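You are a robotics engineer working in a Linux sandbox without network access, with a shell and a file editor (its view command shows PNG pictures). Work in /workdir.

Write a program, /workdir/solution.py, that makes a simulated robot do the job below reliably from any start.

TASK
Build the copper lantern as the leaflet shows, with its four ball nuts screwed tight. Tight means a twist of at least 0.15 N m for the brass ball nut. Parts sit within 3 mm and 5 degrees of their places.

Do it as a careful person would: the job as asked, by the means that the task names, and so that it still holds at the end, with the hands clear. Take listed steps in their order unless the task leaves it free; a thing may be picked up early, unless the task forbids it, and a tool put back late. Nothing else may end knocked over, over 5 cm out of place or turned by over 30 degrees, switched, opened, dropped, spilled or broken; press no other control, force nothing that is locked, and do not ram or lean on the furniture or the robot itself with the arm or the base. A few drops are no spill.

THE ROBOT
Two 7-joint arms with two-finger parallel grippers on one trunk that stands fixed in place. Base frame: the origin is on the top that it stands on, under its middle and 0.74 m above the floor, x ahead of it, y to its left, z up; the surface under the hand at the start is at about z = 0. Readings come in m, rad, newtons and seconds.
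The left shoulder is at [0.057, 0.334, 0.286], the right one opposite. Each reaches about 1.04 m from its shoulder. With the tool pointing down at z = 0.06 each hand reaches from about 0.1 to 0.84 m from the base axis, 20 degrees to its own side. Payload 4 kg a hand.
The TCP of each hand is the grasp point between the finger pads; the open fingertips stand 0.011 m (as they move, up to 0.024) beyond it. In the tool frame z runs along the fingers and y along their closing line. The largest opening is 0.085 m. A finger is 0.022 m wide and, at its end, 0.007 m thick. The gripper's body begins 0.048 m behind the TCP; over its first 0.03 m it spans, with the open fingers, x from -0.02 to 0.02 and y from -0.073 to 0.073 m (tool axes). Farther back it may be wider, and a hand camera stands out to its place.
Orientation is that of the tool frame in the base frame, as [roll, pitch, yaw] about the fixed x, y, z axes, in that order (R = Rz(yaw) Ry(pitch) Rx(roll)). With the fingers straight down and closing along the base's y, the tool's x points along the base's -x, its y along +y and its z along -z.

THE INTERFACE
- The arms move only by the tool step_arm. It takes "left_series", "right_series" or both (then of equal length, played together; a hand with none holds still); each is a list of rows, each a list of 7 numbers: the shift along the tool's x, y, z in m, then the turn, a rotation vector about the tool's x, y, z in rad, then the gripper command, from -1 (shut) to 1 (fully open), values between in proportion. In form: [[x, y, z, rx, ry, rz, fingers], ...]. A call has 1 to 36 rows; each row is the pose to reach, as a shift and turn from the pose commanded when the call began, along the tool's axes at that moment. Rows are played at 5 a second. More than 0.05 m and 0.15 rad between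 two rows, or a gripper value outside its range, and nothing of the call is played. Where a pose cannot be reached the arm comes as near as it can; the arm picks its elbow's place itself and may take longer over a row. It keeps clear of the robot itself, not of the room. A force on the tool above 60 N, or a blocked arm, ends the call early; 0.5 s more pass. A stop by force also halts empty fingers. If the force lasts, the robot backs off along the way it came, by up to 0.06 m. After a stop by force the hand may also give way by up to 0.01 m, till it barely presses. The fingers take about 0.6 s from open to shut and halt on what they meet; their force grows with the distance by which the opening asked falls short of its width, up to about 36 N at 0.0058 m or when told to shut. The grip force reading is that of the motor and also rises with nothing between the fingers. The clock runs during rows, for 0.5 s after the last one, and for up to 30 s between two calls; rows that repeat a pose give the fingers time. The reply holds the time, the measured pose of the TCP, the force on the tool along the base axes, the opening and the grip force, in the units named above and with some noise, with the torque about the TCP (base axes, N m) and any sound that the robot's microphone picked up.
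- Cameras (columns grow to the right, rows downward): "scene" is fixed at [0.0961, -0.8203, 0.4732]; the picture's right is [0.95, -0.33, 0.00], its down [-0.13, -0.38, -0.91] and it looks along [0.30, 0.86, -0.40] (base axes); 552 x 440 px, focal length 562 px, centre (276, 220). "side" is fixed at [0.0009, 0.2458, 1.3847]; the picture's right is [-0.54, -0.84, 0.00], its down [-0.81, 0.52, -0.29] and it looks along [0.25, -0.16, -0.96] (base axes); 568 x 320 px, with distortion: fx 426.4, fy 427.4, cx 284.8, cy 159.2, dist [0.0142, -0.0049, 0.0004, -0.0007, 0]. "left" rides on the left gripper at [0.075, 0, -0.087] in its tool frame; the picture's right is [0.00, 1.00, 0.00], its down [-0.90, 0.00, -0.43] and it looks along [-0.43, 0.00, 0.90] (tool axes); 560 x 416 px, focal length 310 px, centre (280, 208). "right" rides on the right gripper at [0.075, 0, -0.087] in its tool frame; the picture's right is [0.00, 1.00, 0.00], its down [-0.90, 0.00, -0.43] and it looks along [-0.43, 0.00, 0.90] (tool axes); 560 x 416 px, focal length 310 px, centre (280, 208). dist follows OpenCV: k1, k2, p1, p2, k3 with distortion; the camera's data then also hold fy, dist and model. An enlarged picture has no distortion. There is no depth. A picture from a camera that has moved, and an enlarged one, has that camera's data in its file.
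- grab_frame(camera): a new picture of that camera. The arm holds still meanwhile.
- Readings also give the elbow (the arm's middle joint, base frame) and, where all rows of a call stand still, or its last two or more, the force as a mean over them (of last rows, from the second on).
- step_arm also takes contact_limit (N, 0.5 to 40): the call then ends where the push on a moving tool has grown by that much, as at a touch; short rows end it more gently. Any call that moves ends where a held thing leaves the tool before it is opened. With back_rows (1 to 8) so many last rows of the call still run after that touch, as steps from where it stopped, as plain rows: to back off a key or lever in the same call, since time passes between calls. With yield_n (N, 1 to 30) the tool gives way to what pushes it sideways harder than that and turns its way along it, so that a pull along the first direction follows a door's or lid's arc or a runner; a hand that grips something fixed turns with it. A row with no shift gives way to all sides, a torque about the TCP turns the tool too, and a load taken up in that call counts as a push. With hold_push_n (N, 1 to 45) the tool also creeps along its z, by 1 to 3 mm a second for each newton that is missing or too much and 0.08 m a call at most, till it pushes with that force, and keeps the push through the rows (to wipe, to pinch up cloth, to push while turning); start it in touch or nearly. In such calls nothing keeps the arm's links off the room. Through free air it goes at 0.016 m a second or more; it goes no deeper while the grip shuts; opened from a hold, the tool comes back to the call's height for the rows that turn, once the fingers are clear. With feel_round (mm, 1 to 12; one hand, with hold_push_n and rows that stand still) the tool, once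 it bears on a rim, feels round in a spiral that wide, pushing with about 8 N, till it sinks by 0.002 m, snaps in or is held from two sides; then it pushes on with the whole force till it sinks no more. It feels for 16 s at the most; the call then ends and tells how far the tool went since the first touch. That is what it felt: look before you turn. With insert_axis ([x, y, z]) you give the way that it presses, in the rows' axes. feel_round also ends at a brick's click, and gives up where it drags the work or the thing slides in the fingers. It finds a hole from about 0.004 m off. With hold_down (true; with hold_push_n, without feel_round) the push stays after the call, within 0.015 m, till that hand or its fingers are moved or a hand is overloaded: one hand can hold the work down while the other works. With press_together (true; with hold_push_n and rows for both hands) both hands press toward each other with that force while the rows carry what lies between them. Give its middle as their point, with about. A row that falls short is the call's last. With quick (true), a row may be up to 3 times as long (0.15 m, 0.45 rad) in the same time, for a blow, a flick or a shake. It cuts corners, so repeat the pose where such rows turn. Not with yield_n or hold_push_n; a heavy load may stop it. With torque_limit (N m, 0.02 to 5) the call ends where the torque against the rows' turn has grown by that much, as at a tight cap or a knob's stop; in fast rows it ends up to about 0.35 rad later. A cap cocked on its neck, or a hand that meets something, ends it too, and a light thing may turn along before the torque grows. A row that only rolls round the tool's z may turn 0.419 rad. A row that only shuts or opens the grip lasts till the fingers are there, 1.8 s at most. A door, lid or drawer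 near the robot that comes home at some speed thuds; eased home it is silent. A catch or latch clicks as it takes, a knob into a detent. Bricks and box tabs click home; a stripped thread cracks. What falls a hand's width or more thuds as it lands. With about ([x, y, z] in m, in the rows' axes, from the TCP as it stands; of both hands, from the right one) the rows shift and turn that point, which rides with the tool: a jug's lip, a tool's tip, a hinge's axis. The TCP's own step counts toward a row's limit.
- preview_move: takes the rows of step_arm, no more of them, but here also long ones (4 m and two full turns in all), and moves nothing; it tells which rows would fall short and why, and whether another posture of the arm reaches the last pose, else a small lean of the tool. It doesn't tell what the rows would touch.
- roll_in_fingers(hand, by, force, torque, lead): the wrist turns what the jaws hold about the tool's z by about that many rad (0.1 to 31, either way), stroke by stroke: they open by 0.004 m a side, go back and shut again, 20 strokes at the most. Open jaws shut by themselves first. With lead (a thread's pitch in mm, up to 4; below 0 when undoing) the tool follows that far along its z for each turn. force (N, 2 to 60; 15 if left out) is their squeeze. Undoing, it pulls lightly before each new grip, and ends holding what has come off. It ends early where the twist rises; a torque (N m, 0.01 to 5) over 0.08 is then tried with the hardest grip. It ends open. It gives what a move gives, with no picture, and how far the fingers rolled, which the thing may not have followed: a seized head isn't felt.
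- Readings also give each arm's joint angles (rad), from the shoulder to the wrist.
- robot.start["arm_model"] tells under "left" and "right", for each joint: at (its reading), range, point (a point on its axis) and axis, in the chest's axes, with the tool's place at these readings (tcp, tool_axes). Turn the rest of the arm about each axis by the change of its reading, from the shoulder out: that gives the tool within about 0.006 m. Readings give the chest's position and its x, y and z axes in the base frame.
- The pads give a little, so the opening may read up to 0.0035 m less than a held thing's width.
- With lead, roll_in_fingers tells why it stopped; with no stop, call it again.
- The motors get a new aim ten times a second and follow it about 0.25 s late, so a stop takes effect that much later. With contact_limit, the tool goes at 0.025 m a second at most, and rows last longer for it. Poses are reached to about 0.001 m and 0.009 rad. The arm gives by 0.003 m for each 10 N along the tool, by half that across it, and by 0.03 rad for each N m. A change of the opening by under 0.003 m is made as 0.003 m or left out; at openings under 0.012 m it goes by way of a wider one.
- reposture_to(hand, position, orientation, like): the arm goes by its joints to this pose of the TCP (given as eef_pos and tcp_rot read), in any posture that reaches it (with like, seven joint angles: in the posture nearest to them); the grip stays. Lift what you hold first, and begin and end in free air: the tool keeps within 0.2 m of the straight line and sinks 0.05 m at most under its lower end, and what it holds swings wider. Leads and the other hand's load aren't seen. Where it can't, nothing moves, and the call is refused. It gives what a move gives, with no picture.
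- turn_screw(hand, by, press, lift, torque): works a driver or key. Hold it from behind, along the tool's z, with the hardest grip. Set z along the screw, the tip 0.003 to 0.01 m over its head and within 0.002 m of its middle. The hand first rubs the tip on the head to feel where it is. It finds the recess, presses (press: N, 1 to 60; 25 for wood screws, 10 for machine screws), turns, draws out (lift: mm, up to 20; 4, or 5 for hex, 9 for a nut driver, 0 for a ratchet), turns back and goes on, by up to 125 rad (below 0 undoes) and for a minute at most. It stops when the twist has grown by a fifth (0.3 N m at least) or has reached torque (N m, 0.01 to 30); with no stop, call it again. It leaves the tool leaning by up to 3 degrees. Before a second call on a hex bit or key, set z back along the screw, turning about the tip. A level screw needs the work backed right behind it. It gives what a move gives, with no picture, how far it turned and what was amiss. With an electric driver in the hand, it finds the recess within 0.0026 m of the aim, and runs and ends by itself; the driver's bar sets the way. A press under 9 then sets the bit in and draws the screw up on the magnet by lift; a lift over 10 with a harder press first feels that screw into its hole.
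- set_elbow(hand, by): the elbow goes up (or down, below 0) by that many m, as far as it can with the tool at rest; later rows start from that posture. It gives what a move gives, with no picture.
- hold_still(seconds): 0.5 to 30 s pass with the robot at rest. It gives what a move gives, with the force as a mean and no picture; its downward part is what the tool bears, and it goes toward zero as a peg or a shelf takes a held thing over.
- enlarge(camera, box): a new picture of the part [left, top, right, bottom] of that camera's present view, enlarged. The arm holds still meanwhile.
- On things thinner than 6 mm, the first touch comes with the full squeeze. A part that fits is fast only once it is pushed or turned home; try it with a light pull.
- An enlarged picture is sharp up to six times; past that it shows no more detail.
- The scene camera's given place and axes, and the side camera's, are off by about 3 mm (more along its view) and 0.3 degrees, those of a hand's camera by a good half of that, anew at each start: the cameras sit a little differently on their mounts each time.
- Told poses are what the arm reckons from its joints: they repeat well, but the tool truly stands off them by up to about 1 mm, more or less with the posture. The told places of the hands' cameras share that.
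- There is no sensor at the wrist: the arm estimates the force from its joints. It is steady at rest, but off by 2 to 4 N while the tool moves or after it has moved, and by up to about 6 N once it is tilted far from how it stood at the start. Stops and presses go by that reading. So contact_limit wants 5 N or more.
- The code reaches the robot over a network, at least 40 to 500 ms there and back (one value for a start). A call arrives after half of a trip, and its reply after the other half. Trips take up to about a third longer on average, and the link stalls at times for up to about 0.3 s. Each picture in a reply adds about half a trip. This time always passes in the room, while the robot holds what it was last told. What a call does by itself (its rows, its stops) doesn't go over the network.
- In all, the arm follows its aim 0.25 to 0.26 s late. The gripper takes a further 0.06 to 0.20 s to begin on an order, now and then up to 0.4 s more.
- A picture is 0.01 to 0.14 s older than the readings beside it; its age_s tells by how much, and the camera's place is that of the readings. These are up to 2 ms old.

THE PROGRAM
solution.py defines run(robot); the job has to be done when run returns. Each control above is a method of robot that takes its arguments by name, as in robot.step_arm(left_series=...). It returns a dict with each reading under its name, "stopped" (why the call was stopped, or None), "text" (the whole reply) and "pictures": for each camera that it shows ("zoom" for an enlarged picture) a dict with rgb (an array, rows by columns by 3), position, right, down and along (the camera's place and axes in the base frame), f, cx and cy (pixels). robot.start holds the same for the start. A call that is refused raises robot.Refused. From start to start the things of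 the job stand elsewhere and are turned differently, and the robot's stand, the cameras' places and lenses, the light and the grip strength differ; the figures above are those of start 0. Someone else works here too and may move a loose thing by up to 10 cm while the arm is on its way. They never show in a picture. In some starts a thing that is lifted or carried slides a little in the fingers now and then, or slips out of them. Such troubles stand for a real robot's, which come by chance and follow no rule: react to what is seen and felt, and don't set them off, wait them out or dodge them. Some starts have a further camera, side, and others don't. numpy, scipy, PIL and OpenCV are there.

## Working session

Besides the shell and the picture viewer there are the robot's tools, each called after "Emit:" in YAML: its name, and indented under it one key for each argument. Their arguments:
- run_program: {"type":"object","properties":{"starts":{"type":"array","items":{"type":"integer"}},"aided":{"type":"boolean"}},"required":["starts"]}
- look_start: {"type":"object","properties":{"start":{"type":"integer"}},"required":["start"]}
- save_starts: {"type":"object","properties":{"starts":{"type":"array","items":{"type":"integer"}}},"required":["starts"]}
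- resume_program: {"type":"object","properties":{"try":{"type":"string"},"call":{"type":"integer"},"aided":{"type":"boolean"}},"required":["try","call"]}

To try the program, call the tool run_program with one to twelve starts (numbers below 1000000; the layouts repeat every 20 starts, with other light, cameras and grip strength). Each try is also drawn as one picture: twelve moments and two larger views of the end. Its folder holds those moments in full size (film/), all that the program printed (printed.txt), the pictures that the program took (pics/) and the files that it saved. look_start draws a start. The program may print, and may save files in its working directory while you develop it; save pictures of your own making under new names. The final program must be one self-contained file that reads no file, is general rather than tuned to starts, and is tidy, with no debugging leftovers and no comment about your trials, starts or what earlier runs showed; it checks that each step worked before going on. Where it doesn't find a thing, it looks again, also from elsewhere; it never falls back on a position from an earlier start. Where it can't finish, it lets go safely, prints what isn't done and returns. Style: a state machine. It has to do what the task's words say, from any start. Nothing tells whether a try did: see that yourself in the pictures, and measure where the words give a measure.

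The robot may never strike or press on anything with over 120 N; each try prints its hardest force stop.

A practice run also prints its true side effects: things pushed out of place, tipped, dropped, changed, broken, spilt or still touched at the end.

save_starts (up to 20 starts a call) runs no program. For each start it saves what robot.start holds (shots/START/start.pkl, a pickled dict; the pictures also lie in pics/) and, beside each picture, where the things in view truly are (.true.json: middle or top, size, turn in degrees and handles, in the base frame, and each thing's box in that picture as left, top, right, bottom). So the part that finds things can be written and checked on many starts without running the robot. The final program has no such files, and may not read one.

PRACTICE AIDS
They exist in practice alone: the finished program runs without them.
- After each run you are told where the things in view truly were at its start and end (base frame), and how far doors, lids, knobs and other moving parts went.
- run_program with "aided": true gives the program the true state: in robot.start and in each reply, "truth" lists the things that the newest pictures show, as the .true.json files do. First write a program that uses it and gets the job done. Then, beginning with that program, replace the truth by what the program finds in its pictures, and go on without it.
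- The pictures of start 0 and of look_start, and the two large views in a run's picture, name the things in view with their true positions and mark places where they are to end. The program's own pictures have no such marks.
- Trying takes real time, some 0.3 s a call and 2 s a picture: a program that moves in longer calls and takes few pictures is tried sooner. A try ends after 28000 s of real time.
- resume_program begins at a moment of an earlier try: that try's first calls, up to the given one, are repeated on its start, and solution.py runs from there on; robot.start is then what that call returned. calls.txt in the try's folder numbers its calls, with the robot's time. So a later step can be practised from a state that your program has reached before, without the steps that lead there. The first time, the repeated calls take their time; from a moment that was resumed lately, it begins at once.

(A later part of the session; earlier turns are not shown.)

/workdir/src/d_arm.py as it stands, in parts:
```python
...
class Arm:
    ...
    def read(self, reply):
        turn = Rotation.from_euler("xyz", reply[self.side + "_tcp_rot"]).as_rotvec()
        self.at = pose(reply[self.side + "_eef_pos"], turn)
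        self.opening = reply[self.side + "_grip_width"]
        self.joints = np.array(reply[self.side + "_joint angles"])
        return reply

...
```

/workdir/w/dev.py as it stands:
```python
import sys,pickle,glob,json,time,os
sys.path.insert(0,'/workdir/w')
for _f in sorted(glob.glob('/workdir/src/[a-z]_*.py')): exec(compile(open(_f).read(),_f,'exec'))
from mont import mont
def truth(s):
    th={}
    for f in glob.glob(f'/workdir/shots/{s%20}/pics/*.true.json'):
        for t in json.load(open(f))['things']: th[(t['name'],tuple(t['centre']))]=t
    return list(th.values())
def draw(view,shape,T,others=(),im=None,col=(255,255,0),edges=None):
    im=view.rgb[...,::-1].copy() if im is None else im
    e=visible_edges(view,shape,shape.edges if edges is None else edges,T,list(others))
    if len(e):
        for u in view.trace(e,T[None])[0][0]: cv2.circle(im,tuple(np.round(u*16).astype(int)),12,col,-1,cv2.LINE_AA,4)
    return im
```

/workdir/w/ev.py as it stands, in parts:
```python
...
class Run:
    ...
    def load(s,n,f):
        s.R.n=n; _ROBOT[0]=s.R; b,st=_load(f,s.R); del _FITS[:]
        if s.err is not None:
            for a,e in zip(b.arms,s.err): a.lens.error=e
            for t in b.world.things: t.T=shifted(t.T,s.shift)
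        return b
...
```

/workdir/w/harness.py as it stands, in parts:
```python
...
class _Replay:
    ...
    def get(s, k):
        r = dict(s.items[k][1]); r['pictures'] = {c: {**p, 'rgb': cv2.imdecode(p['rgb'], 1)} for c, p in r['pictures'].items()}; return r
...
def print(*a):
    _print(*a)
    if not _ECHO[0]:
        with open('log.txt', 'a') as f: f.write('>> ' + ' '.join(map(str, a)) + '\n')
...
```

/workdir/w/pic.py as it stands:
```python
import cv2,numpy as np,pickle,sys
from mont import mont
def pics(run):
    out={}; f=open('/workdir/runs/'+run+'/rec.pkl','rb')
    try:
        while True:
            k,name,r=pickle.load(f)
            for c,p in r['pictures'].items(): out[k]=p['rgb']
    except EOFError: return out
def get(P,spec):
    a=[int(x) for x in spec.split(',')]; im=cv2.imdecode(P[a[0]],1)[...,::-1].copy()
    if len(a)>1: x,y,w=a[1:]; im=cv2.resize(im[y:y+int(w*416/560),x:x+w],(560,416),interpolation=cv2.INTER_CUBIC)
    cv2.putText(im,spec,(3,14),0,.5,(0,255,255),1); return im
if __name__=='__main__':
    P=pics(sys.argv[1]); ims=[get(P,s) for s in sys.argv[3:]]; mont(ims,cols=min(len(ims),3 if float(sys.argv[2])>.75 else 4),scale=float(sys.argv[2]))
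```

Emit:
run_program:
  starts: [60,61,62,63,64,65,66,67,68,69,70,71]
  aided: true

```text
start 60: the program ran to its end; ended at 605 s after 253 calls; force stops 0; side effects: none; picture: runs/021_start60/film.png
truly, at the start (base frame, m): lantern base middle [0.329, 0.056, 0.073], turned 99.0 degrees; copper candle holder middle [0.145, -0.097, 0.018], turned -161.0 degrees; white tea light middle [0.454, -0.17, 0.01], turned -106.0 degrees; copper post middle [0.315, 0.357, 0.06], turned -74.0 degrees; amber pane middle [0.323, -0.072, 0.061], turned 5.0 degrees; copper post middle [0.329, 0.307, 0.06], turned -74.0 degrees; amber pane middle [0.327, -0.12, 0.061], turned 5.0 degrees; copper post middle [0.344, 0.257, 0.06], turned -74.0 degrees; amber pane middle [0.331, -0.167, 0.061], turned 5.0 degrees; copper post middle [0.359, 0.207, 0.06], turned -74.0 degrees; amber pane middle [0.335, -0.215, 0.061], turned 5.0 degrees; walnut top frame middle [0.483, 0.249, 0.017], turned -92.0 degrees; copper pyramid roof middle [0.362, -0.366, 0.037], turned -163.0 degrees; brass ball nut middle [0.173, 0.088, 0.012], turned 20.0 degrees; brass ball nut middle [0.369, 0.425, 0.012], turned -49.0 degrees; brass ball nut middle [0.152, 0.288, 0.012], turned -127.0 degrees
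truly, at the end (base frame, m): lantern base middle [0.329, 0.056, 0.073], turned 99.0 degrees; copper candle holder middle [0.143, -0.097, 0.018], turned -165.0 degrees; white tea light middle [0.454, -0.17, 0.01], turned -96.0 degrees; copper post middle [0.315, 0.357, 0.06], turned -42.0 degrees; amber pane middle [0.323, -0.072, 0.061], turned 5.0 degrees; copper post middle [0.329, 0.307, 0.06], turned -51.0 degrees; amber pane middle [0.327, -0.12, 0.061], turned 5.0 degrees; copper post middle [0.344, 0.257, 0.06], turned -74.0 degrees; amber pane middle [0.33, -0.167, 0.061], turned 4.0 degrees; copper post middle [0.358, 0.208, 0.06], turned -56.0 degrees; amber pane middle [0.346, 0.062, 0.029], turned -23.0 degrees; walnut top frame middle [0.483, 0.248, 0.017], turned -92.0 degrees; copper pyramid roof middle [0.363, -0.366, 0.037], turned -163.0 degrees; brass ball nut middle [0.209, 0.059, 0.013], turned 52.0 degrees; brass ball nut middle [0.417, 0.391, 0.012], turned 166.0 degrees; brass ball nut middle [0.152, 0.288, 0.012], turned -127.0 degrees

start 61: the program ran to its end; ended at 642 s after 248 calls; force stops 0; side effects: ln pane3 was dropped, not set down; ln nut0 was dropped, not set down; ln frame was dropped, not set down; ln cup was dropped, not set down; ln roof was dropped, not set down; ln nut2 was dropped, not set down; picture: runs/021_start61/film.png
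truly, at the start (base frame, m): lantern base middle [0.155, -0.127, 0.073], turned 122.0 degrees; copper candle holder middle [0.456, -0.067, 0.018], turned -139.0 degrees; white tea light middle [0.386, -0.597, 0.01], turned -180.0 degrees; copper post middle [0.35, 0.145, 0.06], turned -87.0 degrees; amber pane middle [0.271, -0.29, 0.061], turned 17.0 degrees; copper post middle [0.353, 0.093, 0.06], turned -87.0 degrees; amber pane middle [0.284, -0.336, 0.061], turned 17.0 degrees; copper post middle [0.356, 0.041, 0.06], turned -87.0 degrees; amber pane middle [0.298, -0.382, 0.061], turned 17.0 degrees; copper post middle [0.359, -0.011, 0.06], turned -87.0 degrees; amber pane middle [0.312, -0.428, 0.061], turned 17.0 degrees; walnut top frame middle [0.483, 0.074, 0.017], turned -104.0 degrees; copper pyramid roof middle [0.462, -0.422, 0.037], turned 152.0 degrees; brass ball nut middle [0.319, -0.189, 0.012], turned -15.0 degrees; brass ball nut middle [0.14, 0.189, 0.012], turned -176.0 degrees; brass ball nut middle [0.201, 0.216, 0.012], turned 40.0 degrees
truly, at the end (base frame, m): lantern base middle [0.154, -0.127, 0.073], turned 122.0 degrees; copper candle holder middle [0.416, -0.081, 0.021], turned -82.0 degrees; white tea light middle [0.392, -0.424, 0.01], turned 167.0 degrees; copper post middle [0.239, 0.016, 0.05], turned -58.0 degrees; amber pane middle [0.27, -0.289, 0.061], turned 17.0 degrees; copper post middle [0.353, 0.093, 0.06], turned -59.0 degrees; amber pane middle [0.284, -0.335, 0.061], turned 17.0 degrees; copper post middle [0.356, 0.041, 0.06], turned -87.0 degrees; amber pane middle [0.296, -0.376, 0.061], turned 17.0 degrees; copper post middle [0.331, -0.019, 0.06], turned -54.0 degrees; amber pane middle [0.313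, -0.382, 0.074], turned 17.0 degrees; walnut top frame middle [0.337, -0.121, 0.01], turned -147.0 degrees; copper pyramid roof middle [0.161, -0.237, 0.037], turned 38.0 degrees; brass ball nut middle [0.058, -0.267, 0.012], turned -47.0 degrees; brass ball nut middle [0.135, 0.24, 0.012], turned -175.0 degrees; brass ball nut middle [0.201, 0.217, 0.012], turned 43.0 degrees

start 62: the program ran to its end; ended at 628 s after 250 calls; force stops 0; side effects: none; picture: runs/021_start62/film.png
truly, at the start (base frame, m): lantern base middle [0.379, 0.06, 0.073], turned -91.0 degrees; copper candle holder middle [0.486, -0.174, 0.018], turned 124.0 degrees; white tea light middle [0.291, -0.357, 0.01], turned 109.0 degrees; copper post middle [0.373, 0.392, 0.06], turned -92.0 degrees; amber pane middle [0.212, 0.001, 0.061], turned 4.0 degrees; copper post middle [0.371, 0.34, 0.06], turned -92.0 degrees; amber pane middle [0.216, -0.047, 0.061], turned 4.0 degrees; copper post middle [0.37, 0.288, 0.06], turned -92.0 degrees; amber pane middle [0.22, -0.095, 0.061], turned 4.0 degrees; copper post middle [0.369, 0.236, 0.06], turned -92.0 degrees; amber pane middle [0.223, -0.142, 0.061], turned 4.0 degrees; walnut top frame middle [0.476, 0.268, 0.017], turned -89.0 degrees; copper pyramid roof middle [0.486, -0.374, 0.037], turned -120.0 degrees; brass ball nut middle [0.297, 0.304, 0.022], turned 110.0 degrees; brass ball nut middle [0.493, 0.416, 0.012], turned 169.0 degrees; brass ball nut middle [0.17, 0.332, 0.012], turned 25.0 degrees
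truly, at the end (base frame, m): lantern base middle [0.379, 0.06, 0.073], turned -91.0 degrees; copper candle holder middle [0.516, -0.171, 0.018], turned 130.0 degrees; white tea light middle [0.29, -0.357, 0.01], turned 108.0 degrees; copper post middle [0.373, 0.393, 0.06], turned -101.0 degrees; amber pane middle [0.213, 0.001, 0.061], turned 4.0 degrees; copper post middle [0.372, 0.34, 0.06], turned -105.0 degrees; amber pane middle [0.216, -0.047, 0.061], turned 4.0 degrees; copper post middle [0.37, 0.288, 0.06], turned -103.0 degrees; amber pane middle [0.219, -0.094, 0.061], turned 4.0 degrees; copper post middle [0.368, 0.236, 0.06], turned -92.0 degrees; amber pane middle [0.234, -0.188, 0.017], turned 5.0 degrees; walnut top frame middle [0.478, 0.27, 0.017], turned -89.0 degrees; copper pyramid roof middle [0.432, -0.165, 0.037], turned -105.0 degrees; brass ball nut middle [0.205, 0.12, 0.013], turned 82.0 degrees; brass ball nut middle [0.491, 0.415, 0.012], turned 172.0 degrees; brass ball nut middle [0.17, 0.332, 0.012], turned 25.0 degrees

start 63: the program ran to its end; ended at 633 s after 256 calls; force stops 0; side effects: none; picture: runs/021_start63/film.png
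truly, at the start (base frame, m): lantern base middle [0.262, -0.222, 0.073], turned -91.0 degrees; copper candle holder middle [0.423, -0.663, 0.018], turned -8.0 degrees; white tea light middle [0.539, -0.62, 0.01], turned -50.0 degrees; copper post middle [0.294, 0.055, 0.06], turned -97.0 degrees; amber pane middle [0.248, -0.354, 0.061], turned 7.0 degrees; copper post middle [0.287, 0.003, 0.06], turned -97.0 degrees; amber pane middle [0.253, -0.401, 0.061], turned 7.0 degrees; copper post middle [0.281, -0.049, 0.06], turned -97.0 degrees; amber pane middle [0.259, -0.449, 0.061], turned 7.0 degrees; copper post middle [0.274, -0.1, 0.06], turned -97.0 degrees; amber pane middle [0.264, -0.496, 0.061], turned 7.0 degrees; walnut top frame middle [0.41, -0.003, 0.017], turned -96.0 degrees; copper pyramid roof middle [0.428, -0.519, 0.037], turned 157.0 degrees; brass ball nut middle [0.097, -0.254, 0.012], turned 146.0 degrees; brass ball nut middle [0.202, -0.093, 0.022], turned -89.0 degrees; brass ball nut middle [0.155, -0.248, 0.012], turned -90.0 degrees
truly, at the end (base frame, m): lantern base middle [0.262, -0.222, 0.073], turned -91.0 degrees; copper candle holder middle [0.421, -0.662, 0.018], turned -8.0 degrees; white tea light middle [0.504, -0.474, 0.01], turned 66.0 degrees; copper post middle [0.294, 0.055, 0.06], turned -97.0 degrees; amber pane middle [0.248, -0.354, 0.061], turned 7.0 degrees; copper post middle [0.191, -0.129, 0.007], turned 72.0 degrees; amber pane middle [0.253, -0.401, 0.061], turned 7.0 degrees; copper post middle [0.281, -0.049, 0.06], turned -68.0 degrees; amber pane middle [0.261, -0.453, 0.061], turned 7.0 degrees; copper post middle [0.274, -0.1, 0.06], turned -98.0 degrees; amber pane middle [0.265, -0.496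, 0.061], turned 7.0 degrees; walnut top frame middle [0.41, -0.004, 0.017], turned -96.0 degrees; copper pyramid roof middle [0.462, -0.526, 0.037], turned 163.0 degrees; brass ball nut middle [0.097, -0.254, 0.012], turned 146.0 degrees; brass ball nut middle [0.193, -0.103, 0.022], turned -90.0 degrees; brass ball nut middle [0.182, -0.3, 0.012], turned -93.0 degrees

start 64: the program ran to its end; ended at 643 s after 253 calls; force stops 0; side effects: ln nut0 was dropped, not set down; ln nut3 was dropped, not set down; ln roof was dropped, not set down; ln pane0 was dropped, not set down; ln nut2 was dropped, not set down; picture: runs/021_start64/film.png
truly, at the start (base frame, m): lantern base middle [0.345, 0.063, 0.073], turned -95.0 degrees; copper candle holder middle [0.142, -0.056, 0.018], turned -83.0 degrees; white tea light middle [0.473, 0.078, 0.01], turned -158.0 degrees; copper post middle [0.312, 0.397, 0.06], turned -100.0 degrees; amber pane middle [0.379, -0.082, 0.061], turned 0.0 degrees; copper post middle [0.303, 0.345, 0.06], turned -100.0 degrees; amber pane middle [0.379, -0.13, 0.061], turned 0.0 degrees; copper post middle [0.294, 0.294, 0.06], turned -100.0 degrees; amber pane middle [0.379, -0.178, 0.061], turned 0.0 degrees; copper post middle [0.285, 0.243, 0.06], turned -100.0 degrees; amber pane middle [0.379, -0.226, 0.061], turned 0.0 degrees; walnut top frame middle [0.459, 0.243, 0.017], turned -104.0 degrees; copper pyramid roof middle [0.437, -0.351, 0.037], turned -4.0 degrees; brass ball nut middle [0.195, 0.085, 0.012], turned -13.0 degrees; brass ball nut middle [0.436, 0.379, 0.012], turned -58.0 degrees; brass ball nut middle [0.248, -0.113, 0.012], turned 167.0 degrees
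truly, at the end (base frame, m): lantern base middle [0.345, 0.063, 0.073], turned -95.0 degrees; copper candle holder middle [0.122, -0.096, 0.021], turned -53.0 degrees; white tea light middle [0.506, 0.065, 0.019], turned 98.0 degrees; copper post middle [0.312, 0.397, 0.06], turned -100.0 degrees; amber pane middle [0.491, -0.014, 0.003], turned -134.0 degrees; copper post middle [0.352, 0.279, 0.007], turned 20.0 degrees; amber pane middle [0.379, -0.135, 0.061], turned 0.0 degrees; copper post middle [0.294, 0.294, 0.06], turned -100.0 degrees; amber pane middle [0.379, -0.178, 0.061], turned 0.0 degrees; copper post middle [0.285, 0.243, 0.06], turned -100.0 degrees; amber pane middle [0.379, -0.23, 0.061], turned 0.0 degrees; walnut top frame middle [0.48, 0.238, 0.017], turned -103.0 degrees; copper pyramid roof middle [0.359, -0.062, 0.033], turned 78.0 degrees; brass ball nut middle [0.281, 0.031, 0.039], turned 43.0 degrees; brass ball nut middle [0.436, 0.379, 0.012], turned -58.0 degrees; brass ball nut middle [0.257, -0.106, 0.012], turned 175.0 degrees

start 65: the program ran to its end; ended at 585 s after 255 calls; force stops 0; side effects: ln pane3 was dropped, not set down; ln nut0 was dropped, not set down; ln cup was dropped, not set down; ln nut1 was dropped, not set down; ln nut3 was dropped, not set down; ln roof was dropped, not set down; picture: runs/021_start65/film.png
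truly, at the start (base frame, m): lantern base middle [0.201, -0.075, 0.073], turned -106.0 degrees; copper candle holder middle [0.369, -0.08, 0.018], turned 73.0 degrees; white tea light middle [0.505, -0.457, 0.01], turned -78.0 degrees; copper post middle [0.367, 0.253, 0.06], turned -102.0 degrees; amber pane middle [0.35, -0.22, 0.061], turned -5.0 degrees; copper post middle [0.357, 0.202, 0.06], turned -102.0 degrees; amber pane middle [0.346, -0.268, 0.061], turned -5.0 degrees; copper post middle [0.346, 0.152, 0.06], turned -102.0 degrees; amber pane middle [0.342, -0.315, 0.061], turned -5.0 degrees; copper post middle [0.335, 0.101, 0.06], turned -102.0 degrees; amber pane middle [0.337, -0.363, 0.061], turned -5.0 degrees; walnut top frame middle [0.483, 0.12, 0.017], turned -92.0 degrees; copper pyramid roof middle [0.481, -0.247, 0.037], turned 170.0 degrees; brass ball nut middle [0.126, 0.192, 0.012], turned 50.0 degrees; brass ball nut middle [0.46, -0.069, 0.012], turned -117.0 degrees; brass ball nut middle [0.522, -0.014, 0.012], turned -84.0 degrees
truly, at the end (base frame, m): lantern base middle [0.201, -0.075, 0.073], turned -106.0 degrees; copper candle holder middle [0.311, -0.044, 0.018], turned 58.0 degrees; white tea light middle [0.278, -0.133, 0.01], turned -80.0 degrees; copper post middle [0.367, 0.253, 0.06], turned -102.0 degrees; amber pane middle [0.352, -0.21, 0.061], turned -6.0 degrees; copper post middle [0.297, 0.124, 0.06], turned -112.0 degrees; amber pane middle [0.347, -0.257, 0.061], turned -6.0 degrees; copper post middle [0.346, 0.152, 0.06], turned -109.0 degrees; amber pane middle [0.342, -0.305, 0.061], turned -6.0 degrees; copper post middle [0.335, 0.101, 0.06], turned -118.0 degrees; amber pane middle [0.338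, -0.309, 0.075], turned -6.0 degrees; walnut top frame middle [0.478, 0.126, 0.017], turned -89.0 degrees; copper pyramid roof middle [0.46, -0.143, 0.024], turned -11.0 degrees; brass ball nut middle [0.225, 0.043, 0.013], turned 63.0 degrees; brass ball nut middle [0.457, -0.069, 0.012], turned -115.0 degrees; brass ball nut middle [0.522, -0.014, 0.012], turned -84.0 degrees

start 66: the program ran to its end; ended at 598 s after 262 calls; force stops 0; side effects: ln roof was dropped, not set down; ln nut0 was dropped, not set down; ln nut1 was dropped, not set down; ln pane0 was dropped, not set down; ln cup was dropped, not set down; picture: runs/021_start66/film.png
truly, at the start (base frame, m): lantern base middle [0.28, -0.084, 0.073], turned -89.0 degrees; copper candle holder middle [0.154, -0.244, 0.018], turned -122.0 degrees; white tea light middle [0.293, -0.529, 0.01], turned -88.0 degrees; copper post middle [0.21, 0.208, 0.06], turned -83.0 degrees; amber pane middle [0.289, -0.208, 0.061], turned 1.0 degrees; copper post middle [0.216, 0.156, 0.06], turned -83.0 degrees; amber pane middle [0.29, -0.256, 0.061], turned 1.0 degrees; copper post middle [0.223, 0.105, 0.06], turned -83.0 degrees; amber pane middle [0.29, -0.304, 0.061], turned 1.0 degrees; copper post middle [0.229, 0.053, 0.06], turned -83.0 degrees; amber pane middle [0.291, -0.351, 0.061], turned 1.0 degrees; walnut top frame middle [0.402, 0.126, 0.017], turned -92.0 degrees; copper pyramid roof middle [0.43, -0.208, 0.037], turned -116.0 degrees; brass ball nut middle [0.422, -0.055, 0.012], turned 145.0 degrees; brass ball nut middle [0.288, 0.276, 0.012], turned -98.0 degrees; brass ball nut middle [0.124, -0.125, 0.012], turned 114.0 degrees
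truly, at the end (base frame, m): lantern base middle [0.28, -0.084, 0.073], turned -89.0 degrees; copper candle holder middle [0.202, -0.188, 0.021], turned -152.0 degrees; white tea light middle [0.294, -0.529, 0.01], turned -100.0 degrees; copper post middle [0.21, 0.208, 0.06], turned -130.0 degrees; amber pane middle [0.262, -0.077, 0.029], turned -55.0 degrees; copper post middle [0.216, 0.156, 0.06], turned -83.0 degrees; amber pane middle [0.29, -0.256, 0.061], turned 1.0 degrees; copper post middle [0.301, 0.006, 0.05], turned -50.0 degrees; amber pane middle [0.29, -0.304, 0.061], turned 1.0 degrees; copper post middle [0.229, 0.053, 0.06], turned -55.0 degrees; amber pane middle [0.291, -0.351, 0.061], turned 1.0 degrees; walnut top frame middle [0.429, 0.125, 0.017], turned -92.0 degrees; copper pyramid roof middle [0.477, -0.245, 0.037], turned -124.0 degrees; brass ball nut middle [0.519, -0.18, 0.012], turned -43.0 degrees; brass ball nut middle [0.287, 0.165, 0.013], turned 131.0 degrees; brass ball nut middle [0.124, -0.125, 0.012], turned 114.0 degrees

start 67: the program ran to its end; ended at 627 s after 246 calls; force stops 0; side effects: ln cup was dropped, not set down; ln nut2 was dropped, not set down; ln pane0 was dropped, not set down; ln nut0 was dropped, not set down; picture: runs/021_start67/film.png
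truly, at the start (base frame, m): lantern base middle [0.234, 0.025, 0.073], turned 153.0 degrees; copper candle holder middle [0.456, -0.021, 0.018], turned -113.0 degrees; white tea light middle [0.218, -0.126, 0.01], turned -138.0 degrees; copper post middle [0.316, 0.316, 0.06], turned -93.0 degrees; amber pane middle [0.351, -0.129, 0.061], turned -11.0 degrees; copper post middle [0.313, 0.264, 0.06], turned -93.0 degrees; amber pane middle [0.342, -0.176, 0.061], turned -11.0 degrees; copper post middle [0.31, 0.212, 0.06], turned -93.0 degrees; amber pane middle [0.333, -0.223, 0.061], turned -11.0 degrees; copper post middle [0.307, 0.16, 0.06], turned -93.0 degrees; amber pane middle [0.324, -0.27, 0.061], turned -11.0 degrees; walnut top frame middle [0.435, 0.178, 0.017], turned -79.0 degrees; copper pyramid roof middle [0.525, -0.342, 0.037], turned 64.0 degrees; brass ball nut middle [0.427, 0.304, 0.012], turned -79.0 degrees; brass ball nut middle [0.076, 0.069, 0.012], turned -118.0 degrees; brass ball nut middle [0.241, 0.169, 0.022], turned 63.0 degrees
truly, at the end (base frame, m): lantern base middle [0.234, 0.025, 0.073], turned 153.0 degrees; copper candle holder middle [0.418, 0.004, 0.018], turned -121.0 degrees; white tea light middle [0.23, -0.07, 0.01], turned -140.0 degrees; copper post middle [0.316, 0.316, 0.06], turned -78.0 degrees; amber pane middle [0.339, -0.057, 0.014], turned -11.0 degrees; copper post middle [0.279, 0.189, 0.06], turned -52.0 degrees; amber pane middle [0.342, -0.176, 0.061], turned -11.0 degrees; copper post middle [0.31, 0.212, 0.06], turned -93.0 degrees; amber pane middle [0.333, -0.223, 0.061], turned -11.0 degrees; copper post middle [0.307, 0.161, 0.06], turned -90.0 degrees; amber pane middle [0.323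, -0.27, 0.061], turned -11.0 degrees; walnut top frame middle [0.434, 0.178, 0.017], turned -80.0 degrees; copper pyramid roof middle [0.523, -0.343, 0.037], turned 64.0 degrees; brass ball nut middle [0.417, 0.163, 0.011], turned 71.0 degrees; brass ball nut middle [0.075, 0.069, 0.012], turned -118.0 degrees; brass ball nut middle [0.268, 0.109, 0.013], turned 128.0 degrees

start 68: the program ran to its end; ended at 646 s after 242 calls; force stops 0; side effects: ln pane3 was dropped, not set down; ln nut1 was dropped, not set down; ln nut3 was dropped, not set down; ln roof was dropped, not set down; ln frame was dropped, not set down; picture: runs/021_start68/film.png
truly, at the start (base frame, m): lantern base middle [0.3, -0.071, 0.073], turned -68.0 degrees; copper candle holder middle [0.47, -0.137, 0.018], turned 72.0 degrees; white tea light middle [0.359, -0.462, 0.01], turned 170.0 degrees; copper post middle [0.291, 0.304, 0.06], turned -88.0 degrees; amber pane middle [0.329, -0.222, 0.061], turned 2.0 degrees; copper post middle [0.293, 0.252, 0.06], turned -88.0 degrees; amber pane middle [0.331, -0.269, 0.061], turned 2.0 degrees; copper post middle [0.294, 0.2, 0.06], turned -88.0 degrees; amber pane middle [0.333, -0.317, 0.061], turned 2.0 degrees; copper post middle [0.296, 0.148, 0.06], turned -88.0 degrees; amber pane middle [0.335, -0.365, 0.061], turned 2.0 degrees; walnut top frame middle [0.471, 0.215, 0.017], turned -73.0 degrees; copper pyramid roof middle [0.492, -0.298, 0.037], turned 119.0 degrees; brass ball nut middle [0.257, 0.372, 0.012], turned -160.0 degrees; brass ball nut middle [0.291, 0.076, 0.012], turned 155.0 degrees; brass ball nut middle [0.223, 0.267, 0.022], turned 62.0 degrees
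truly, at the end (base frame, m): lantern base middle [0.3, -0.071, 0.073], turned -68.0 degrees; copper candle holder middle [0.468, -0.136, 0.018], turned 75.0 degrees; white tea light middle [0.356, -0.443, 0.01], turned 93.0 degrees; copper post middle [0.291, 0.304, 0.06], turned -88.0 degrees; amber pane middle [0.329, -0.221, 0.061], turned 2.0 degrees; copper post middle [0.302, 0.232, 0.06], turned -99.0 degrees; amber pane middle [0.331, -0.269, 0.061], turned 2.0 degrees; copper post middle [0.364, 0.077, 0.007], turned 80.0 degrees; amber pane middle [0.332, -0.311, 0.061], turned 2.0 degrees; copper post middle [0.296, 0.148, 0.06], turned -45.0 degrees; amber pane middle [0.334, -0.319, 0.074], turned 2.0 degrees; walnut top frame middle [0.445, 0.192, 0.015], turned -68.0 degrees; copper pyramid roof middle [0.458, -0.261, 0.037], turned 118.0 degrees; brass ball nut middle [0.257, 0.372, 0.012], turned -160.0 degrees; brass ball nut middle [0.285, -0.021, 0.037], turned 136.0 degrees; brass ball nut middle [0.219, 0.269, 0.022], turned 62.0 degrees

start 69: the program ran to its end; ended at 644 s after 245 calls; force stops 0; side effects: ln pane0 was dropped, not set down; ln nut2 was dropped, not set down; ln frame was dropped, not set down; ln pane3 was dropped, not set down; ln roof was dropped, not set down; picture: runs/021_start69/film.png
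truly, at the start (base frame, m): lantern base middle [0.354, -0.042, 0.073], turned -89.0 degrees; copper candle holder middle [0.497, 0.015, 0.018], turned 28.0 degrees; white tea light middle [0.473, -0.329, 0.01], turned -145.0 degrees; copper post middle [0.352, 0.273, 0.06], turned -90.0 degrees; amber pane middle [0.339, -0.173, 0.061], turned 9.0 degrees; copper post middle [0.352, 0.221, 0.06], turned -90.0 degrees; amber pane middle [0.347, -0.22, 0.061], turned 9.0 degrees; copper post middle [0.352, 0.169, 0.06], turned -90.0 degrees; amber pane middle [0.354, -0.267, 0.061], turned 9.0 degrees; copper post middle [0.352, 0.117, 0.06], turned -90.0 degrees; amber pane middle [0.362, -0.314, 0.061], turned 9.0 degrees; walnut top frame middle [0.468, 0.193, 0.017], turned -84.0 degrees; copper pyramid roof middle [0.567, -0.344, 0.037], turned -111.0 degrees; brass ball nut middle [0.21, 0.079, 0.012], turned 65.0 degrees; brass ball nut middle [0.106, 0.172, 0.012], turned 20.0 degrees; brass ball nut middle [0.211, -0.026, 0.012], turned 30.0 degrees
truly, at the end (base frame, m): lantern base middle [0.354, -0.042, 0.073], turned -89.0 degrees; copper candle holder middle [0.473, -0.011, 0.021], turned -13.0 degrees; white tea light middle [0.471, -0.328, 0.01], turned -145.0 degrees; copper post middle [0.352, 0.273, 0.06], turned -57.0 degrees; amber pane middle [0.355, -0.101, 0.05], turned 2.0 degrees; copper post middle [0.426, 0.136, 0.029], turned 89.0 degrees; amber pane middle [0.346, -0.215, 0.061], turned 9.0 degrees; copper post middle [0.352, 0.169, 0.06], turned -90.0 degrees; amber pane middle [0.352, -0.257, 0.061], turned 9.0 degrees; copper post middle [0.396, 0.049, 0.007], turned 62.0 degrees; amber pane middle [0.359, -0.189, 0.07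], turned 9.0 degrees; walnut top frame middle [0.47, 0.192, 0.017], turned -85.0 degrees; copper pyramid roof middle [0.538, -0.182, 0.037], turned 14.0 degrees; brass ball nut middle [0.137, 0.086, 0.012], turned 65.0 degrees; brass ball nut middle [0.107, 0.171, 0.012], turned 19.0 degrees; brass ball nut middle [0.226, -0.125, 0.012], turned -26.0 degrees

start 70: the program ran to its end; ended at 606 s after 259 calls; force stops 0; side effects: ln frame was dropped, not set down; ln pane0 was dropped, not set down; ln cup was dropped, not set down; ln roof was dropped, not set down; ln nut2 was dropped, not set down; picture: runs/021_start70/film.png
truly, at the start (base frame, m): lantern base middle [0.275, -0.012, 0.073], turned 167.0 degrees; copper candle holder middle [0.511, -0.265, 0.018], turned 1.0 degrees; white tea light middle [0.405, -0.107, 0.01], turned -109.0 degrees; copper post middle [0.307, 0.27, 0.06], turned -91.0 degrees; amber pane middle [0.194, -0.179, 0.061], turned 29.0 degrees; copper post middle [0.306, 0.218, 0.06], turned -91.0 degrees; amber pane middle [0.218, -0.22, 0.061], turned 29.0 degrees; copper post middle [0.306, 0.166, 0.06], turned -91.0 degrees; amber pane middle [0.241, -0.262, 0.061], turned 29.0 degrees; copper post middle [0.305, 0.114, 0.06], turned -91.0 degrees; amber pane middle [0.265, -0.304, 0.061], turned 29.0 degrees; walnut top frame middle [0.421, 0.225, 0.017], turned -87.0 degrees; copper pyramid roof middle [0.43, 0.009, 0.037], turned -150.0 degrees; brass ball nut middle [0.397, 0.347, 0.012], turned -91.0 degrees; brass ball nut middle [0.087, 0.227, 0.012], turned 56.0 degrees; brass ball nut middle [0.116, 0.146, 0.012], turned -62.0 degrees
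truly, at the end (base frame, m): lantern base middle [0.275, -0.012, 0.073], turned 167.0 degrees; copper candle holder middle [0.347, -0.088, 0.019], turned 4.0 degrees; white tea light middle [0.299, -0.035, 0.036], turned -121.0 degrees; copper post middle [0.306, 0.271, 0.06], turned -90.0 degrees; amber pane middle [0.244, -0.085, 0.043], turned 13.0 degrees; copper post middle [0.306, 0.219, 0.06], turned -45.0 degrees; amber pane middle [0.218, -0.22, 0.061], turned 30.0 degrees; copper post middle [0.305, 0.167, 0.06], turned -73.0 degrees; amber pane middle [0.241, -0.262, 0.061], turned 29.0 degrees; copper post middle [0.243, 0.113, 0.017], turned 116.0 degrees; amber pane middle [0.265, -0.304, 0.061], turned 29.0 degrees; walnut top frame middle [0.413, 0.14, 0.012], turned -81.0 degrees; copper pyramid roof middle [0.432, 0.006, 0.037], turned -161.0 degrees; brass ball nut middle [0.423, 0.404, 0.013], turned 159.0 degrees; brass ball nut middle [0.087, 0.227, 0.012], turned 56.0 degrees; brass ball nut middle [0.155, 0.169, 0.012], turned -59.0 degrees

start 71: the program ran to its end; ended at 647 s after 256 calls; force stops 0; side effects: ln pane0 was dropped, not set down; ln nut3 was dropped, not set down; ln cup was dropped, not set down; ln roof was dropped, not set down; ln nut0 was dropped, not set down; picture: runs/021_start71/film.png
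truly, at the start (base frame, m): lantern base middle [0.197, 0.046, 0.073], turned 128.0 degrees; copper candle holder middle [0.274, -0.139, 0.018], turned -112.0 degrees; white tea light middle [0.318, -0.247, 0.01], turned 103.0 degrees; copper post middle [0.351, 0.398, 0.06], turned -94.0 degrees; amber pane middle [0.469, -0.01, 0.061], turned -3.0 degrees; copper post middle [0.347, 0.346, 0.06], turned -94.0 degrees; amber pane middle [0.467, -0.058, 0.061], turned -3.0 degrees; copper post middle [0.343, 0.294, 0.06], turned -94.0 degrees; amber pane middle [0.464, -0.106, 0.061], turned -3.0 degrees; copper post middle [0.339, 0.242, 0.06], turned -94.0 degrees; amber pane middle [0.462, -0.153, 0.061], turned -3.0 degrees; walnut top frame middle [0.471, 0.267, 0.017], turned -93.0 degrees; copper pyramid roof middle [0.448, -0.347, 0.037], turned -102.0 degrees; brass ball nut middle [0.589, 0.338, 0.012], turned 17.0 degrees; brass ball nut middle [0.19, 0.461, 0.012], turned -153.0 degrees; brass ball nut middle [0.38, 0.125, 0.012], turned -5.0 degrees
truly, at the end (base frame, m): lantern base middle [0.197, 0.046, 0.073], turned 128.0 degrees; copper candle holder middle [0.274, -0.138, 0.018], turned -112.0 degrees; white tea light middle [0.32, -0.234, 0.01], turned 111.0 degrees; copper post middle [0.315, 0.308, 0.06], turned -57.0 degrees; amber pane middle [0.47, -0.006, 0.061], turned -3.0 degrees; copper post middle [0.347, 0.346, 0.06], turned -70.0 degrees; amber pane middle [0.466, -0.057, 0.061], turned -3.0 degrees; copper post middle [0.236, 0.234, 0.007], turned 178.0 degrees; amber pane middle [0.464, -0.106, 0.061], turned -3.0 degrees; copper post middle [0.339, 0.242, 0.06], turned -94.0 degrees; amber pane middle [0.462, -0.153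, 0.061], turned -3.0 degrees; walnut top frame middle [0.469, 0.266, 0.017], turned -93.0 degrees; copper pyramid roof middle [0.39, -0.351, 0.037], turned -100.0 degrees; brass ball nut middle [0.756, 0.312, 0.012], turned -3.0 degrees; brass ball nut middle [0.19, 0.461, 0.012], turned -153.0 degrees; brass ball nut middle [0.378, 0.124, 0.012], turned -2.0 degrees
```

```bash
cd /workdir/w; cat > drops.py <<'EOF'
import pickle,sys,numpy as np,re,glob,collections
out=collections.defaultdict(list)
for d in sorted(glob.glob('/workdir/runs/021_*')):
    f=open(d+'/rec.pkl','rb'); tr={}
    try:
        while True:
            k,name,r=pickle.load(f)
            if r.get('truth') and r['pictures']: tr[k]=r['truth']
    except EOFError: pass
    drops=[re.match(r'DROP (.*) (lift|carry) (\d+) from \[(.*?)\] at \[(.*?)\] #(\d+)',l) for l in open(d+'/log.txt') if l.startswith('DROP')]
    for m in drops:
        n=int(m[6]); key=m[1].split()[-1]; src=np.array(m[4].split(),float); at=np.array(m[5].split(),float)
        before=[np.r_[t['centre'],t['tilt']/1e3] for k in tr if k<n for t in tr[k] if t['name'].endswith(key)]
        nxt=min([int(q[6]) for q in drops if q[1]==m[1] and int(q[6])>n]+[999])-8
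        new=[t for k in tr if n<k<nxt for t in tr[k] if t['name'].endswith(key) and all(np.abs(np.r_[t['centre'],t['tilt']/1e3]-b).max()>.004 for b in before)]
        new.sort(key=lambda t:-t['tilt']-abs(t['centre'][2]-.06)*(key in('pane','post')))
        s='%s %s z%d d%d -> '%(d[-2:],m[2][0],at[2],np.hypot(*(at-src)[:2]))
        if new: t=new[0]; s+='z%d t%d r%d'%(t['centre'][2]*1e3,t['tilt'],np.hypot(*(np.array(t['centre'][:2])*1e3-at[:2])))
        else: s+='same'
        out[key].append(s)
for k,v in out.items(): print(k,len(v)); print('  ',' | '.join(sorted(v,key=lambda s:(s[3],int(s.split()[2][1:])))))
EOF
python3 drops.py
```

```text
post 36
   63 c z174 d132 -> z7 t90 r47 | 64 c z174 d13 -> z7 t90 r71 | 65 c z174 d97 -> z60 t0 r2 | 67 c z174 d96 -> z60 t0 r14 | 68 c z174 d16 -> z60 t0 r6 | 61 c z175 d163 -> z50 t0 r6 | 61 c z175 d21 -> z60 t0 r7 | 66 c z175 d126 -> z50 t0 r0 | 68 c z175 d57 -> z7 t90 r84 | 69 c z175 d60 -> z29 t90 r57 | 69 c z175 d19 -> z7 t90 r60 | 71 c z175 d154 -> z7 t90 r71 | 71 c z175 d122 -> z60 t0 r26 | 60 l z50 d0 -> same | 62 l z50 d0 -> same | 64 l z50 d0 -> same | 67 l z50 d0 -> same | 64 l z51 d1 -> same | 67 l z51 d0 -> same | 70 l z51 d0 -> same | 60 l z75 d0 -> same | 63 l z75 d0 -> same | 65 l z75 d0 -> same | 65 l z75 d0 -> same | 62 l z100 d0 -> same | 63 l z100 d0 -> same | 70 l z100 d0 -> z17 t90 r62 | 71 l z100 d0 -> same | 60 l z150 d0 -> same | 61 l z150 d1 -> same | 62 l z150 d0 -> same | 66 l z150 d0 -> same | 69 l z150 d0 -> same | 70 l z150 d0 -> z61 t6 r4 | 66 l z175 d1 -> same | 68 l z175 d0 -> same
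pane 21
   60 c z174 d249 -> z29 t90 r27 | 61 c z174 d30 -> z73 t19 r14 | 64 c z174 d107 -> z3 t90 r125 | 65 c z174 d33 -> z74 t10 r11 | 66 c z174 d91 -> z29 t90 r47 | 67 c z174 d48 -> z14 t102 r54 | 62 c z175 d19 -> z17 t106 r61 | 63 c z175 d4 -> z61 t6 r7 | 68 c z175 d16 -> z73 t17 r24 | 69 c z175 d140 -> z70 t27 r25 | 69 c z175 d36 -> z70 t28 r62 | 70 c z175 d95 -> z43 t41 r12 | 62 l z44 d0 -> same | 64 l z65 d0 -> z61 t5 r4 | 66 l z65 d0 -> same | 70 l z65 d0 -> same | 71 l z66 d1 -> same | 67 l z87 d0 -> same | 60 l z109 d1 -> same | 63 l z175 d0 -> same | 71 l z175 d0 -> same
light 12
   64 c z174 d67 -> z19 t90 r100 | 61 c z175 d166 -> z10 t0 r9 | 63 c z175 d91 -> z10 t180 r53 | 65 c z175 d398 -> z10 t0 r3 | 67 c z175 d42 -> z10 t0 r14 | 68 c z175 d32 -> z10 t0 r14 | 70 c z175 d119 -> z36 t0 r9 | 71 c z175 d39 -> z10 t0 r28 | 62 l z38 d0 -> same | 69 l z62 d0 -> same | 60 l z106 d0 -> same | 66 l z106 d1 -> same
nut 35
   61 c z174 d36 -> z12 t147 r251 | 64 c z174 d22 -> z12 t0 r12 | 65 c z174 d78 -> same | 66 c z174 d71 -> z12 t180 r208 | 60 c z175 d185 -> z12 t135 r157 | 63 c z175 d1 -> z12 t0 r57 | 64 c z175 d49 -> same | 64 c z175 d60 -> z39 t90 r42 | 65 c z175 d69 -> z13 t90 r113 | 66 c z175 d114 -> z13 t90 r11 | 67 c z175 d38 -> z12 t135 r112 | 67 c z175 d40 -> z13 t90 r50 | 68 c z175 d146 -> z37 t23 r76 | 68 c z175 d92 -> same | 69 c z175 d56 -> z12 t147 r121 | 71 c z175 d256 -> same | 71 c z175 d14 -> z12 t0 r177 | 69 l z38 d0 -> z12 t0 r90 | 62 l z39 d0 -> same | 68 l z51 d0 -> z22 t0 r4 | 61 l z61 d1 -> z12 t135 r52 | 63 l z61 d0 -> same | 70 l z61 d1 -> z13 t90 r63 | 60 l z62 d0 -> same | 63 l z75 d0 -> z22 t0 r14 | 60 l z84 d0 -> z13 t90 r45 | 62 l z100 d0 -> z13 t90 r205 | 66 l z106 d1 -> z12 t0 r218 | 71 l z129 d0 -> same | 62 l z152 d0 -> same | 65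 l z152 d0 -> same | 70 l z152 d0 -> same | 61 l z175 d0 -> same | 67 l z175 d0 -> same | 70 l z175 d0 -> z12 t147 r45
frame 11
   68 c z182 d41 -> z15 t7 r6 | 70 c z182 d117 -> z12 t6 r34 | 61 c z183 d282 -> z20 t10 r15 | 63 l z50 d0 -> same | 60 l z71 d0 -> same | 71 l z71 d0 -> same | 64 l z94 d0 -> z17 t0 r22 | 66 l z94 d0 -> z17 t0 r27 | 62 l z116 d1 -> same | 65 l z160 d0 -> z17 t0 r7 | 69 l z160 d0 -> same
holder 12
   61 c z174 d79 -> z21 t78 r36 | 66 c z174 d71 -> z21 t78 r2 | 67 c z174 d45 -> z18 t0 r13 | 70 c z174 d226 -> z19 t4 r14 | 60 l z38 d0 -> same | 63 l z38 d0 -> same | 68 l z38 d1 -> same | 69 l z38 d0 -> z21 t78 r35 | 64 l z61 d0 -> z21 t78 r45 | 62 l z152 d1 -> z18 t0 r31 | 65 l z175 d0 -> z18 t180 r67 | 71 l z175 d0 -> same
roof 12
   61 c z174 d305 -> z37 t94 r100 | 62 c z174 d205 -> z37 t0 r11 | 64 c z174 d272 -> z33 t129 r33 | 65 c z174 d151 -> z24 t115 r103 | 66 c z174 d105 -> z37 t0 r164 | 68 c z174 d45 -> z37 t0 r5 | 69 c z174 d282 -> z37 t0 r148 | 70 c z174 d11 -> same | 71 c z175 d73 -> z37 t0 r68 | 60 l z84 d0 -> same | 63 l z107 d1 -> z37 t0 r35 | 67 l z107 d0 -> same
```

```bash
cd /workdir/runs; ls -l --time-style=full-iso 021_start6[05]/{solution.py,log.txt,film.png} 021_start71/{log.txt,film.png} | awk '{print $7,$9}'; ls -l --time-style=full-iso 021_start60/ck | head -4 | awk '{print $7,$9}'; ls -l --time-style=full-iso 021_start71/ck | head -4| awk '{print $7,$9}'; cat ../w/t_ov.py; cat ../w/mont.py
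```

```text
00:00:00.000000000 021_start60/film.png
02:41:25.913301517 021_start60/log.txt
02:29:54.391076795 021_start60/solution.py
00:00:00.000000000 021_start65/film.png
02:41:00.048905049 021_start65/log.txt
02:29:54.237854074 021_start65/solution.py
00:00:00.000000000 021_start71/film.png
02:40:42.882650189 021_start71/log.txt
 
02:29:55.488255979 0000_SURVEY.pkl
02:32:41.805757706 0042_CHOOSE.pkl
02:35:17.593965800 0092_SURVEY.pkl
 
02:28:33.719496363 0000_SURVEY.pkl
02:31:39.218630319 0043_CHOOSE.pkl
02:34:36.668509820 0098_SURVEY.pkl
exec(open('rp.py').read().split("if __name__")[0])
# overlays straight from checkpoints: run, then state-checkpoint numbers
def one(run,n):
    folder='/workdir/runs/'+run; R=_Replay(folder,n); b,st=_restore(folder,n,R); k=len(_FITS)
    try: _drive(b,st,R,False,lambda b,s,first=[1]:not (first and first.pop()))
    except KeyboardInterrupt: pass
    return _FITS[k:]
if __name__=='__main__':
    ims=[]
    for spec in sys.argv[2:]:
        n,*idx=spec.split(':'); F=one(sys.argv[1],int(n)); ims+=[overlay(F[int(i)]) for i in idx or [0]]
    mont(ims,cols=min(3,len(ims)),scale=.85)
import cv2,glob,numpy as np,sys
def mont(files,out='/workdir/w/a.png',cols=3,scale=1.0,label=True):
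    ims=[]
    for f in files:
        i=cv2.imread(f) if isinstance(f,str) else f
        if i.shape[0]>416 or i.shape[1]>560:
            k=min(416/i.shape[0],560/i.shape[1]); i=cv2.resize(i,None,fx=k,fy=k,interpolation=cv2.INTER_AREA)
        i=cv2.copyMakeBorder(i,0,416-i.shape[0],0,560-i.shape[1],0)
        if scale!=1: i=cv2.resize(i,None,fx=scale,fy=scale,interpolation=cv2.INTER_AREA)
        if label and isinstance(f,str): cv2.putText(i,f.split('/')[-1][:-4],(3,14),0,0.45,(0,255,255),1)
        ims.append(i)
    while len(ims)%cols: ims.append(ims[0]*0)
    cv2.imwrite(out,np.vstack([np.hstack(ims[i:i+cols]) for i in range(0,len(ims),cols)]))
if __name__=='__main__':
    cols=int(sys.argv[1]); scale=float(sys.argv[2]); mont(sys.argv[3:],cols=cols,scale=scale)
```

```bash
cd /workdir/w; python3 lg.py 020_start51 60 130 'locate|l |APPR|GRASP' | cut -c1-120 | head -30; cat rp.py | head -30; cat > crops.py <<'EOF'
import pickle,sys,numpy as np,glob,cv2
from mont import mont
ims=[]
for d in sorted(glob.glob('/workdir/runs/021_*')):
    f=open(d+'/rec.pkl','rb'); best={}
    try:
        while True:
            k,name,r=pickle.load(f)
            if name!='enlarge': continue
            for t in r.get('truth') or []:
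                if t['tilt']>20 and any(t['name'].endswith(a) for a in sys.argv[1:]):
                    p=r['pictures']['zoom']; v=np.array(t['centre'])-p['position']; z=v@p['along']; u=np.array([v@p['right'],v@p['down']])/z*p['f']+(p['cx'],p['cy']); s=p['f']/z
                    key=(t['name'],tuple(np.round(t['centre'],2)))
                    if 40<u[0]<520 and 30<u[1]<250 and s>best.get(key,(0,))[0]: best[key]=(s,u,p['rgb'],t,k)
    except EOFError: pass
    for s,u,rgb,t,k in best.values():
        w=max(t['size'])*s*1.7; M=np.array([[150/w,0,75-150/w*u[0]],[0,150/w,75-150/w*u[1]]]); im=cv2.warpAffine(cv2.imdecode(rgb,1)[...,::-1].copy(),M,(150,150),flags=cv2.INTER_CUBIC)
        cv2.putText(im,'%s#%d t%d'%(d[-2:],k,t['tilt']),(2,12),0,.42,(0,255,255),1); ims.append(im)
while len(ims)%8: ims.append(ims[0]*0)
cv2.imwrite('b.png',np.vstack([np.hstack(ims[i:i+8]) for i in range(0,len(ims),8)]))
EOF
python3 crops.py nut light holder roof
```

```text
 #60 l lantern 0.91/204 [-0.1 0.0 -0.4] [-0 -0 -5]  TRUE holder(197,47,49 y-120 t0)
 #63 l lantern 0.88/198 [0.2 0.1 -0.3] [-1 -0 -1]  TRUE holder(197,47,38 y-119 t0)
 #67 l lantern 0.95/408 [0.0 -0.0 -0.0] [0 -1 6]
 #68 l candle holder 0.99/128 [0.5 0.0 0.0] [0 -0 0]
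 #68 l candle holder 0.99/128 [0.4 0.0 5.0] [0 0 0]
#69 t=206 APPROACH tea light left cost 1.3 lean 0 [318.1 -246.8 -0.2]
 #71 l tea light 0.97/108 [-0.3 -0.2 0.3] [-0 0 -0]
#74 t=224 GRASP
 #75 l tea light 0.96/108 [-0.4 -0.1 -0.5] [-0 0 -0]
 #79 l tea light 0.98/66 [-1.5 0.0 -0.1] [-3 17 -0]
 #81 l tea light 0.98/64 [0.2 0.0 -2.5] [-6 22 0]
 #82 l lantern 0.11/395 [-4.3 6.1 0.0] [0 0 70]
#107 t=316 APPROACH tea light left cost 1.3 lean 0 [232.4 -87.8 -0.1]
 #109 l tea light 0.89/108 [-0.9 -0.4 0.9] [-0 0 -0]
#112 t=334 GRASP
 #113 l tea light 0.87/108 [-0.3 -0.0 0.2] [-0 0 -0]
 #117 l tea light 1.00/64 [0.3 0.0 -4.2] [-3 5 -0]
 #119 l tea light 0.98/64 [-0.0 0.0 -4.1] [-1 -0 0]
 #120 l lantern 0.97/407 [-0.8 -0.4 0.2] [-0 -0 -1]
 #123 l lantern 0.95/257 [0.0 0.2 -0.1] [-1 -0 2]  TRUE light(197,46,73 y-7 t180)
 #126 l lantern 0.89/248 [0.1 -0.2 -0.6] [0 -0 -1]  TRUE light(197,45,57 y-7 t180)
 #130 l lantern 0.89/424 [-0.1 0.4 0.0] [-1 -1 1]
"""replay: rp.py run ck_call last_call [calls to draw...]"""
exec(open('/workdir/w/dev.py').read())
exec(compile(open('/workdir/w/harness.py').read(),'harness','exec')); _ECHO[0]=True
def replay(run,first,last):
    folder='/workdir/runs/'+run; R=_Replay(folder,first)
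    if first: b,st=_restore(folder,first,R)
    else: b,st=Builder(R),State.SURVEY
    try: _drive(b,st,R,False,lambda b,s:R.n>=last)
    except KeyboardInterrupt: pass
    return b
def overlay(f):
    n,shape,start,views,m,a,k=f; others=a[5] if len(a)>5 else k.get('others',())
    v=views[0]; e=visible_edges(v,shape,k.get('edges',shape.edges),m.T,list(others) if not isinstance(others,np.ndarray) else [])
    im=cv2.cvtColor(v.rgb,cv2.COLOR_RGB2BGR).copy()
    if len(e):
        px,nr,pts=v.trace(e,m.T[None]); sc=v.f/pts[0,:,2]; miss,hit=v.nearest_edges(px[0],nr[0],max(.5e-3*np.median(sc),2))
        for u,ok in zip(px[0],(hit>.5)&(np.abs(miss)<2.2*(.3+1e-4*sc))): cv2.circle(im,tuple(np.round(u*16).astype(int)),14,(255,255,0) if ok else (255,0,255),-1,cv2.LINE_AA,4)
    cv2.putText(im,'%d %s %.2f'%(n,shape.name,m.share),(3,14),0,.5,(0,255,255),1); return im
if __name__=='__main__':
    a=sys.argv; b=replay(a[1],int(a[2]),int(a[3])); want=[int(x) for x in a[4:]]
    ims=[overlay(f) for f in _FITS if f[0] in want]
    if ims: mont(ims,cols=min(3,len(ims)))
```

View /workdir/w/b.png

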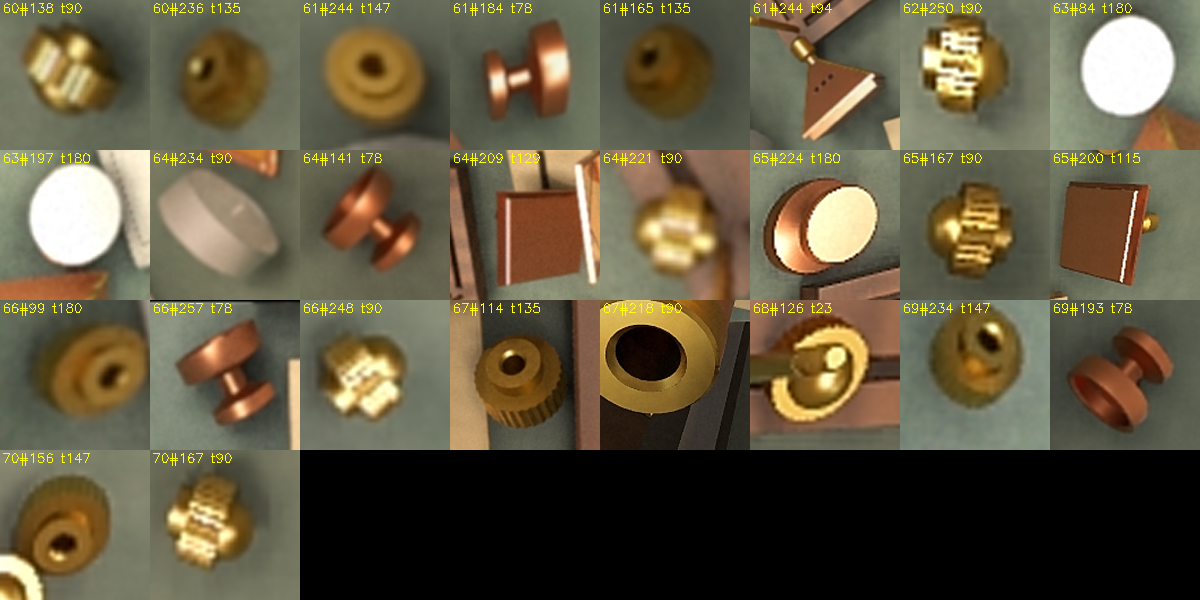

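```bash
cd /workdir/w; cat > t_wick.py <<'EOF'
import pickle,sys,numpy as np,glob,cv2,re
ims=[]
for d in sorted(glob.glob('/workdir/runs/020_*'))[:12]:
    ns=[int(m[1]) for m in re.finditer(r'APPROACH tea light.*\n\s+#(\d+) locate',open(d+'/log.txt').read())][:2 if d.endswith('51') else 1]
    f=open(d+'/rec.pkl','rb')
    while ns:
        k,name,r=pickle.load(f)
        if k==ns[0]:
            ns.pop(0); p=r['pictures']['zoom']; im=cv2.imdecode(p['rgb'],1)[...,::-1]; im=cv2.resize(im[58:358,130:430],(170,170),interpolation=cv2.INTER_AREA); cv2.putText(im,'%s#%d'%(d[-2:],k),(2,12),0,.42,(0,255,255),1); ims.append(im)
while len(ims)%7: ims.append(ims[0]*0)
cv2.imwrite('b.png',np.vstack([np.hstack(ims[i:i+7]) for i in range(0,len(ims),7)]))
EOF
python3 t_wick.py; python3 pic.py 021_start67 0.8 114 218 >/dev/null; python3 - <<'EOF'
import cv2,numpy as np
a=cv2.imread('/workdir/w/a.png'); b=cv2.imread('/workdir/w/b.png'); a=cv2.copyMakeBorder(a,0,0,0,b.shape[1]-a.shape[1],0); cv2.imwrite('/workdir/w/b.png',np.vstack([b,a]))
EOF
```

```text
(no output)
```

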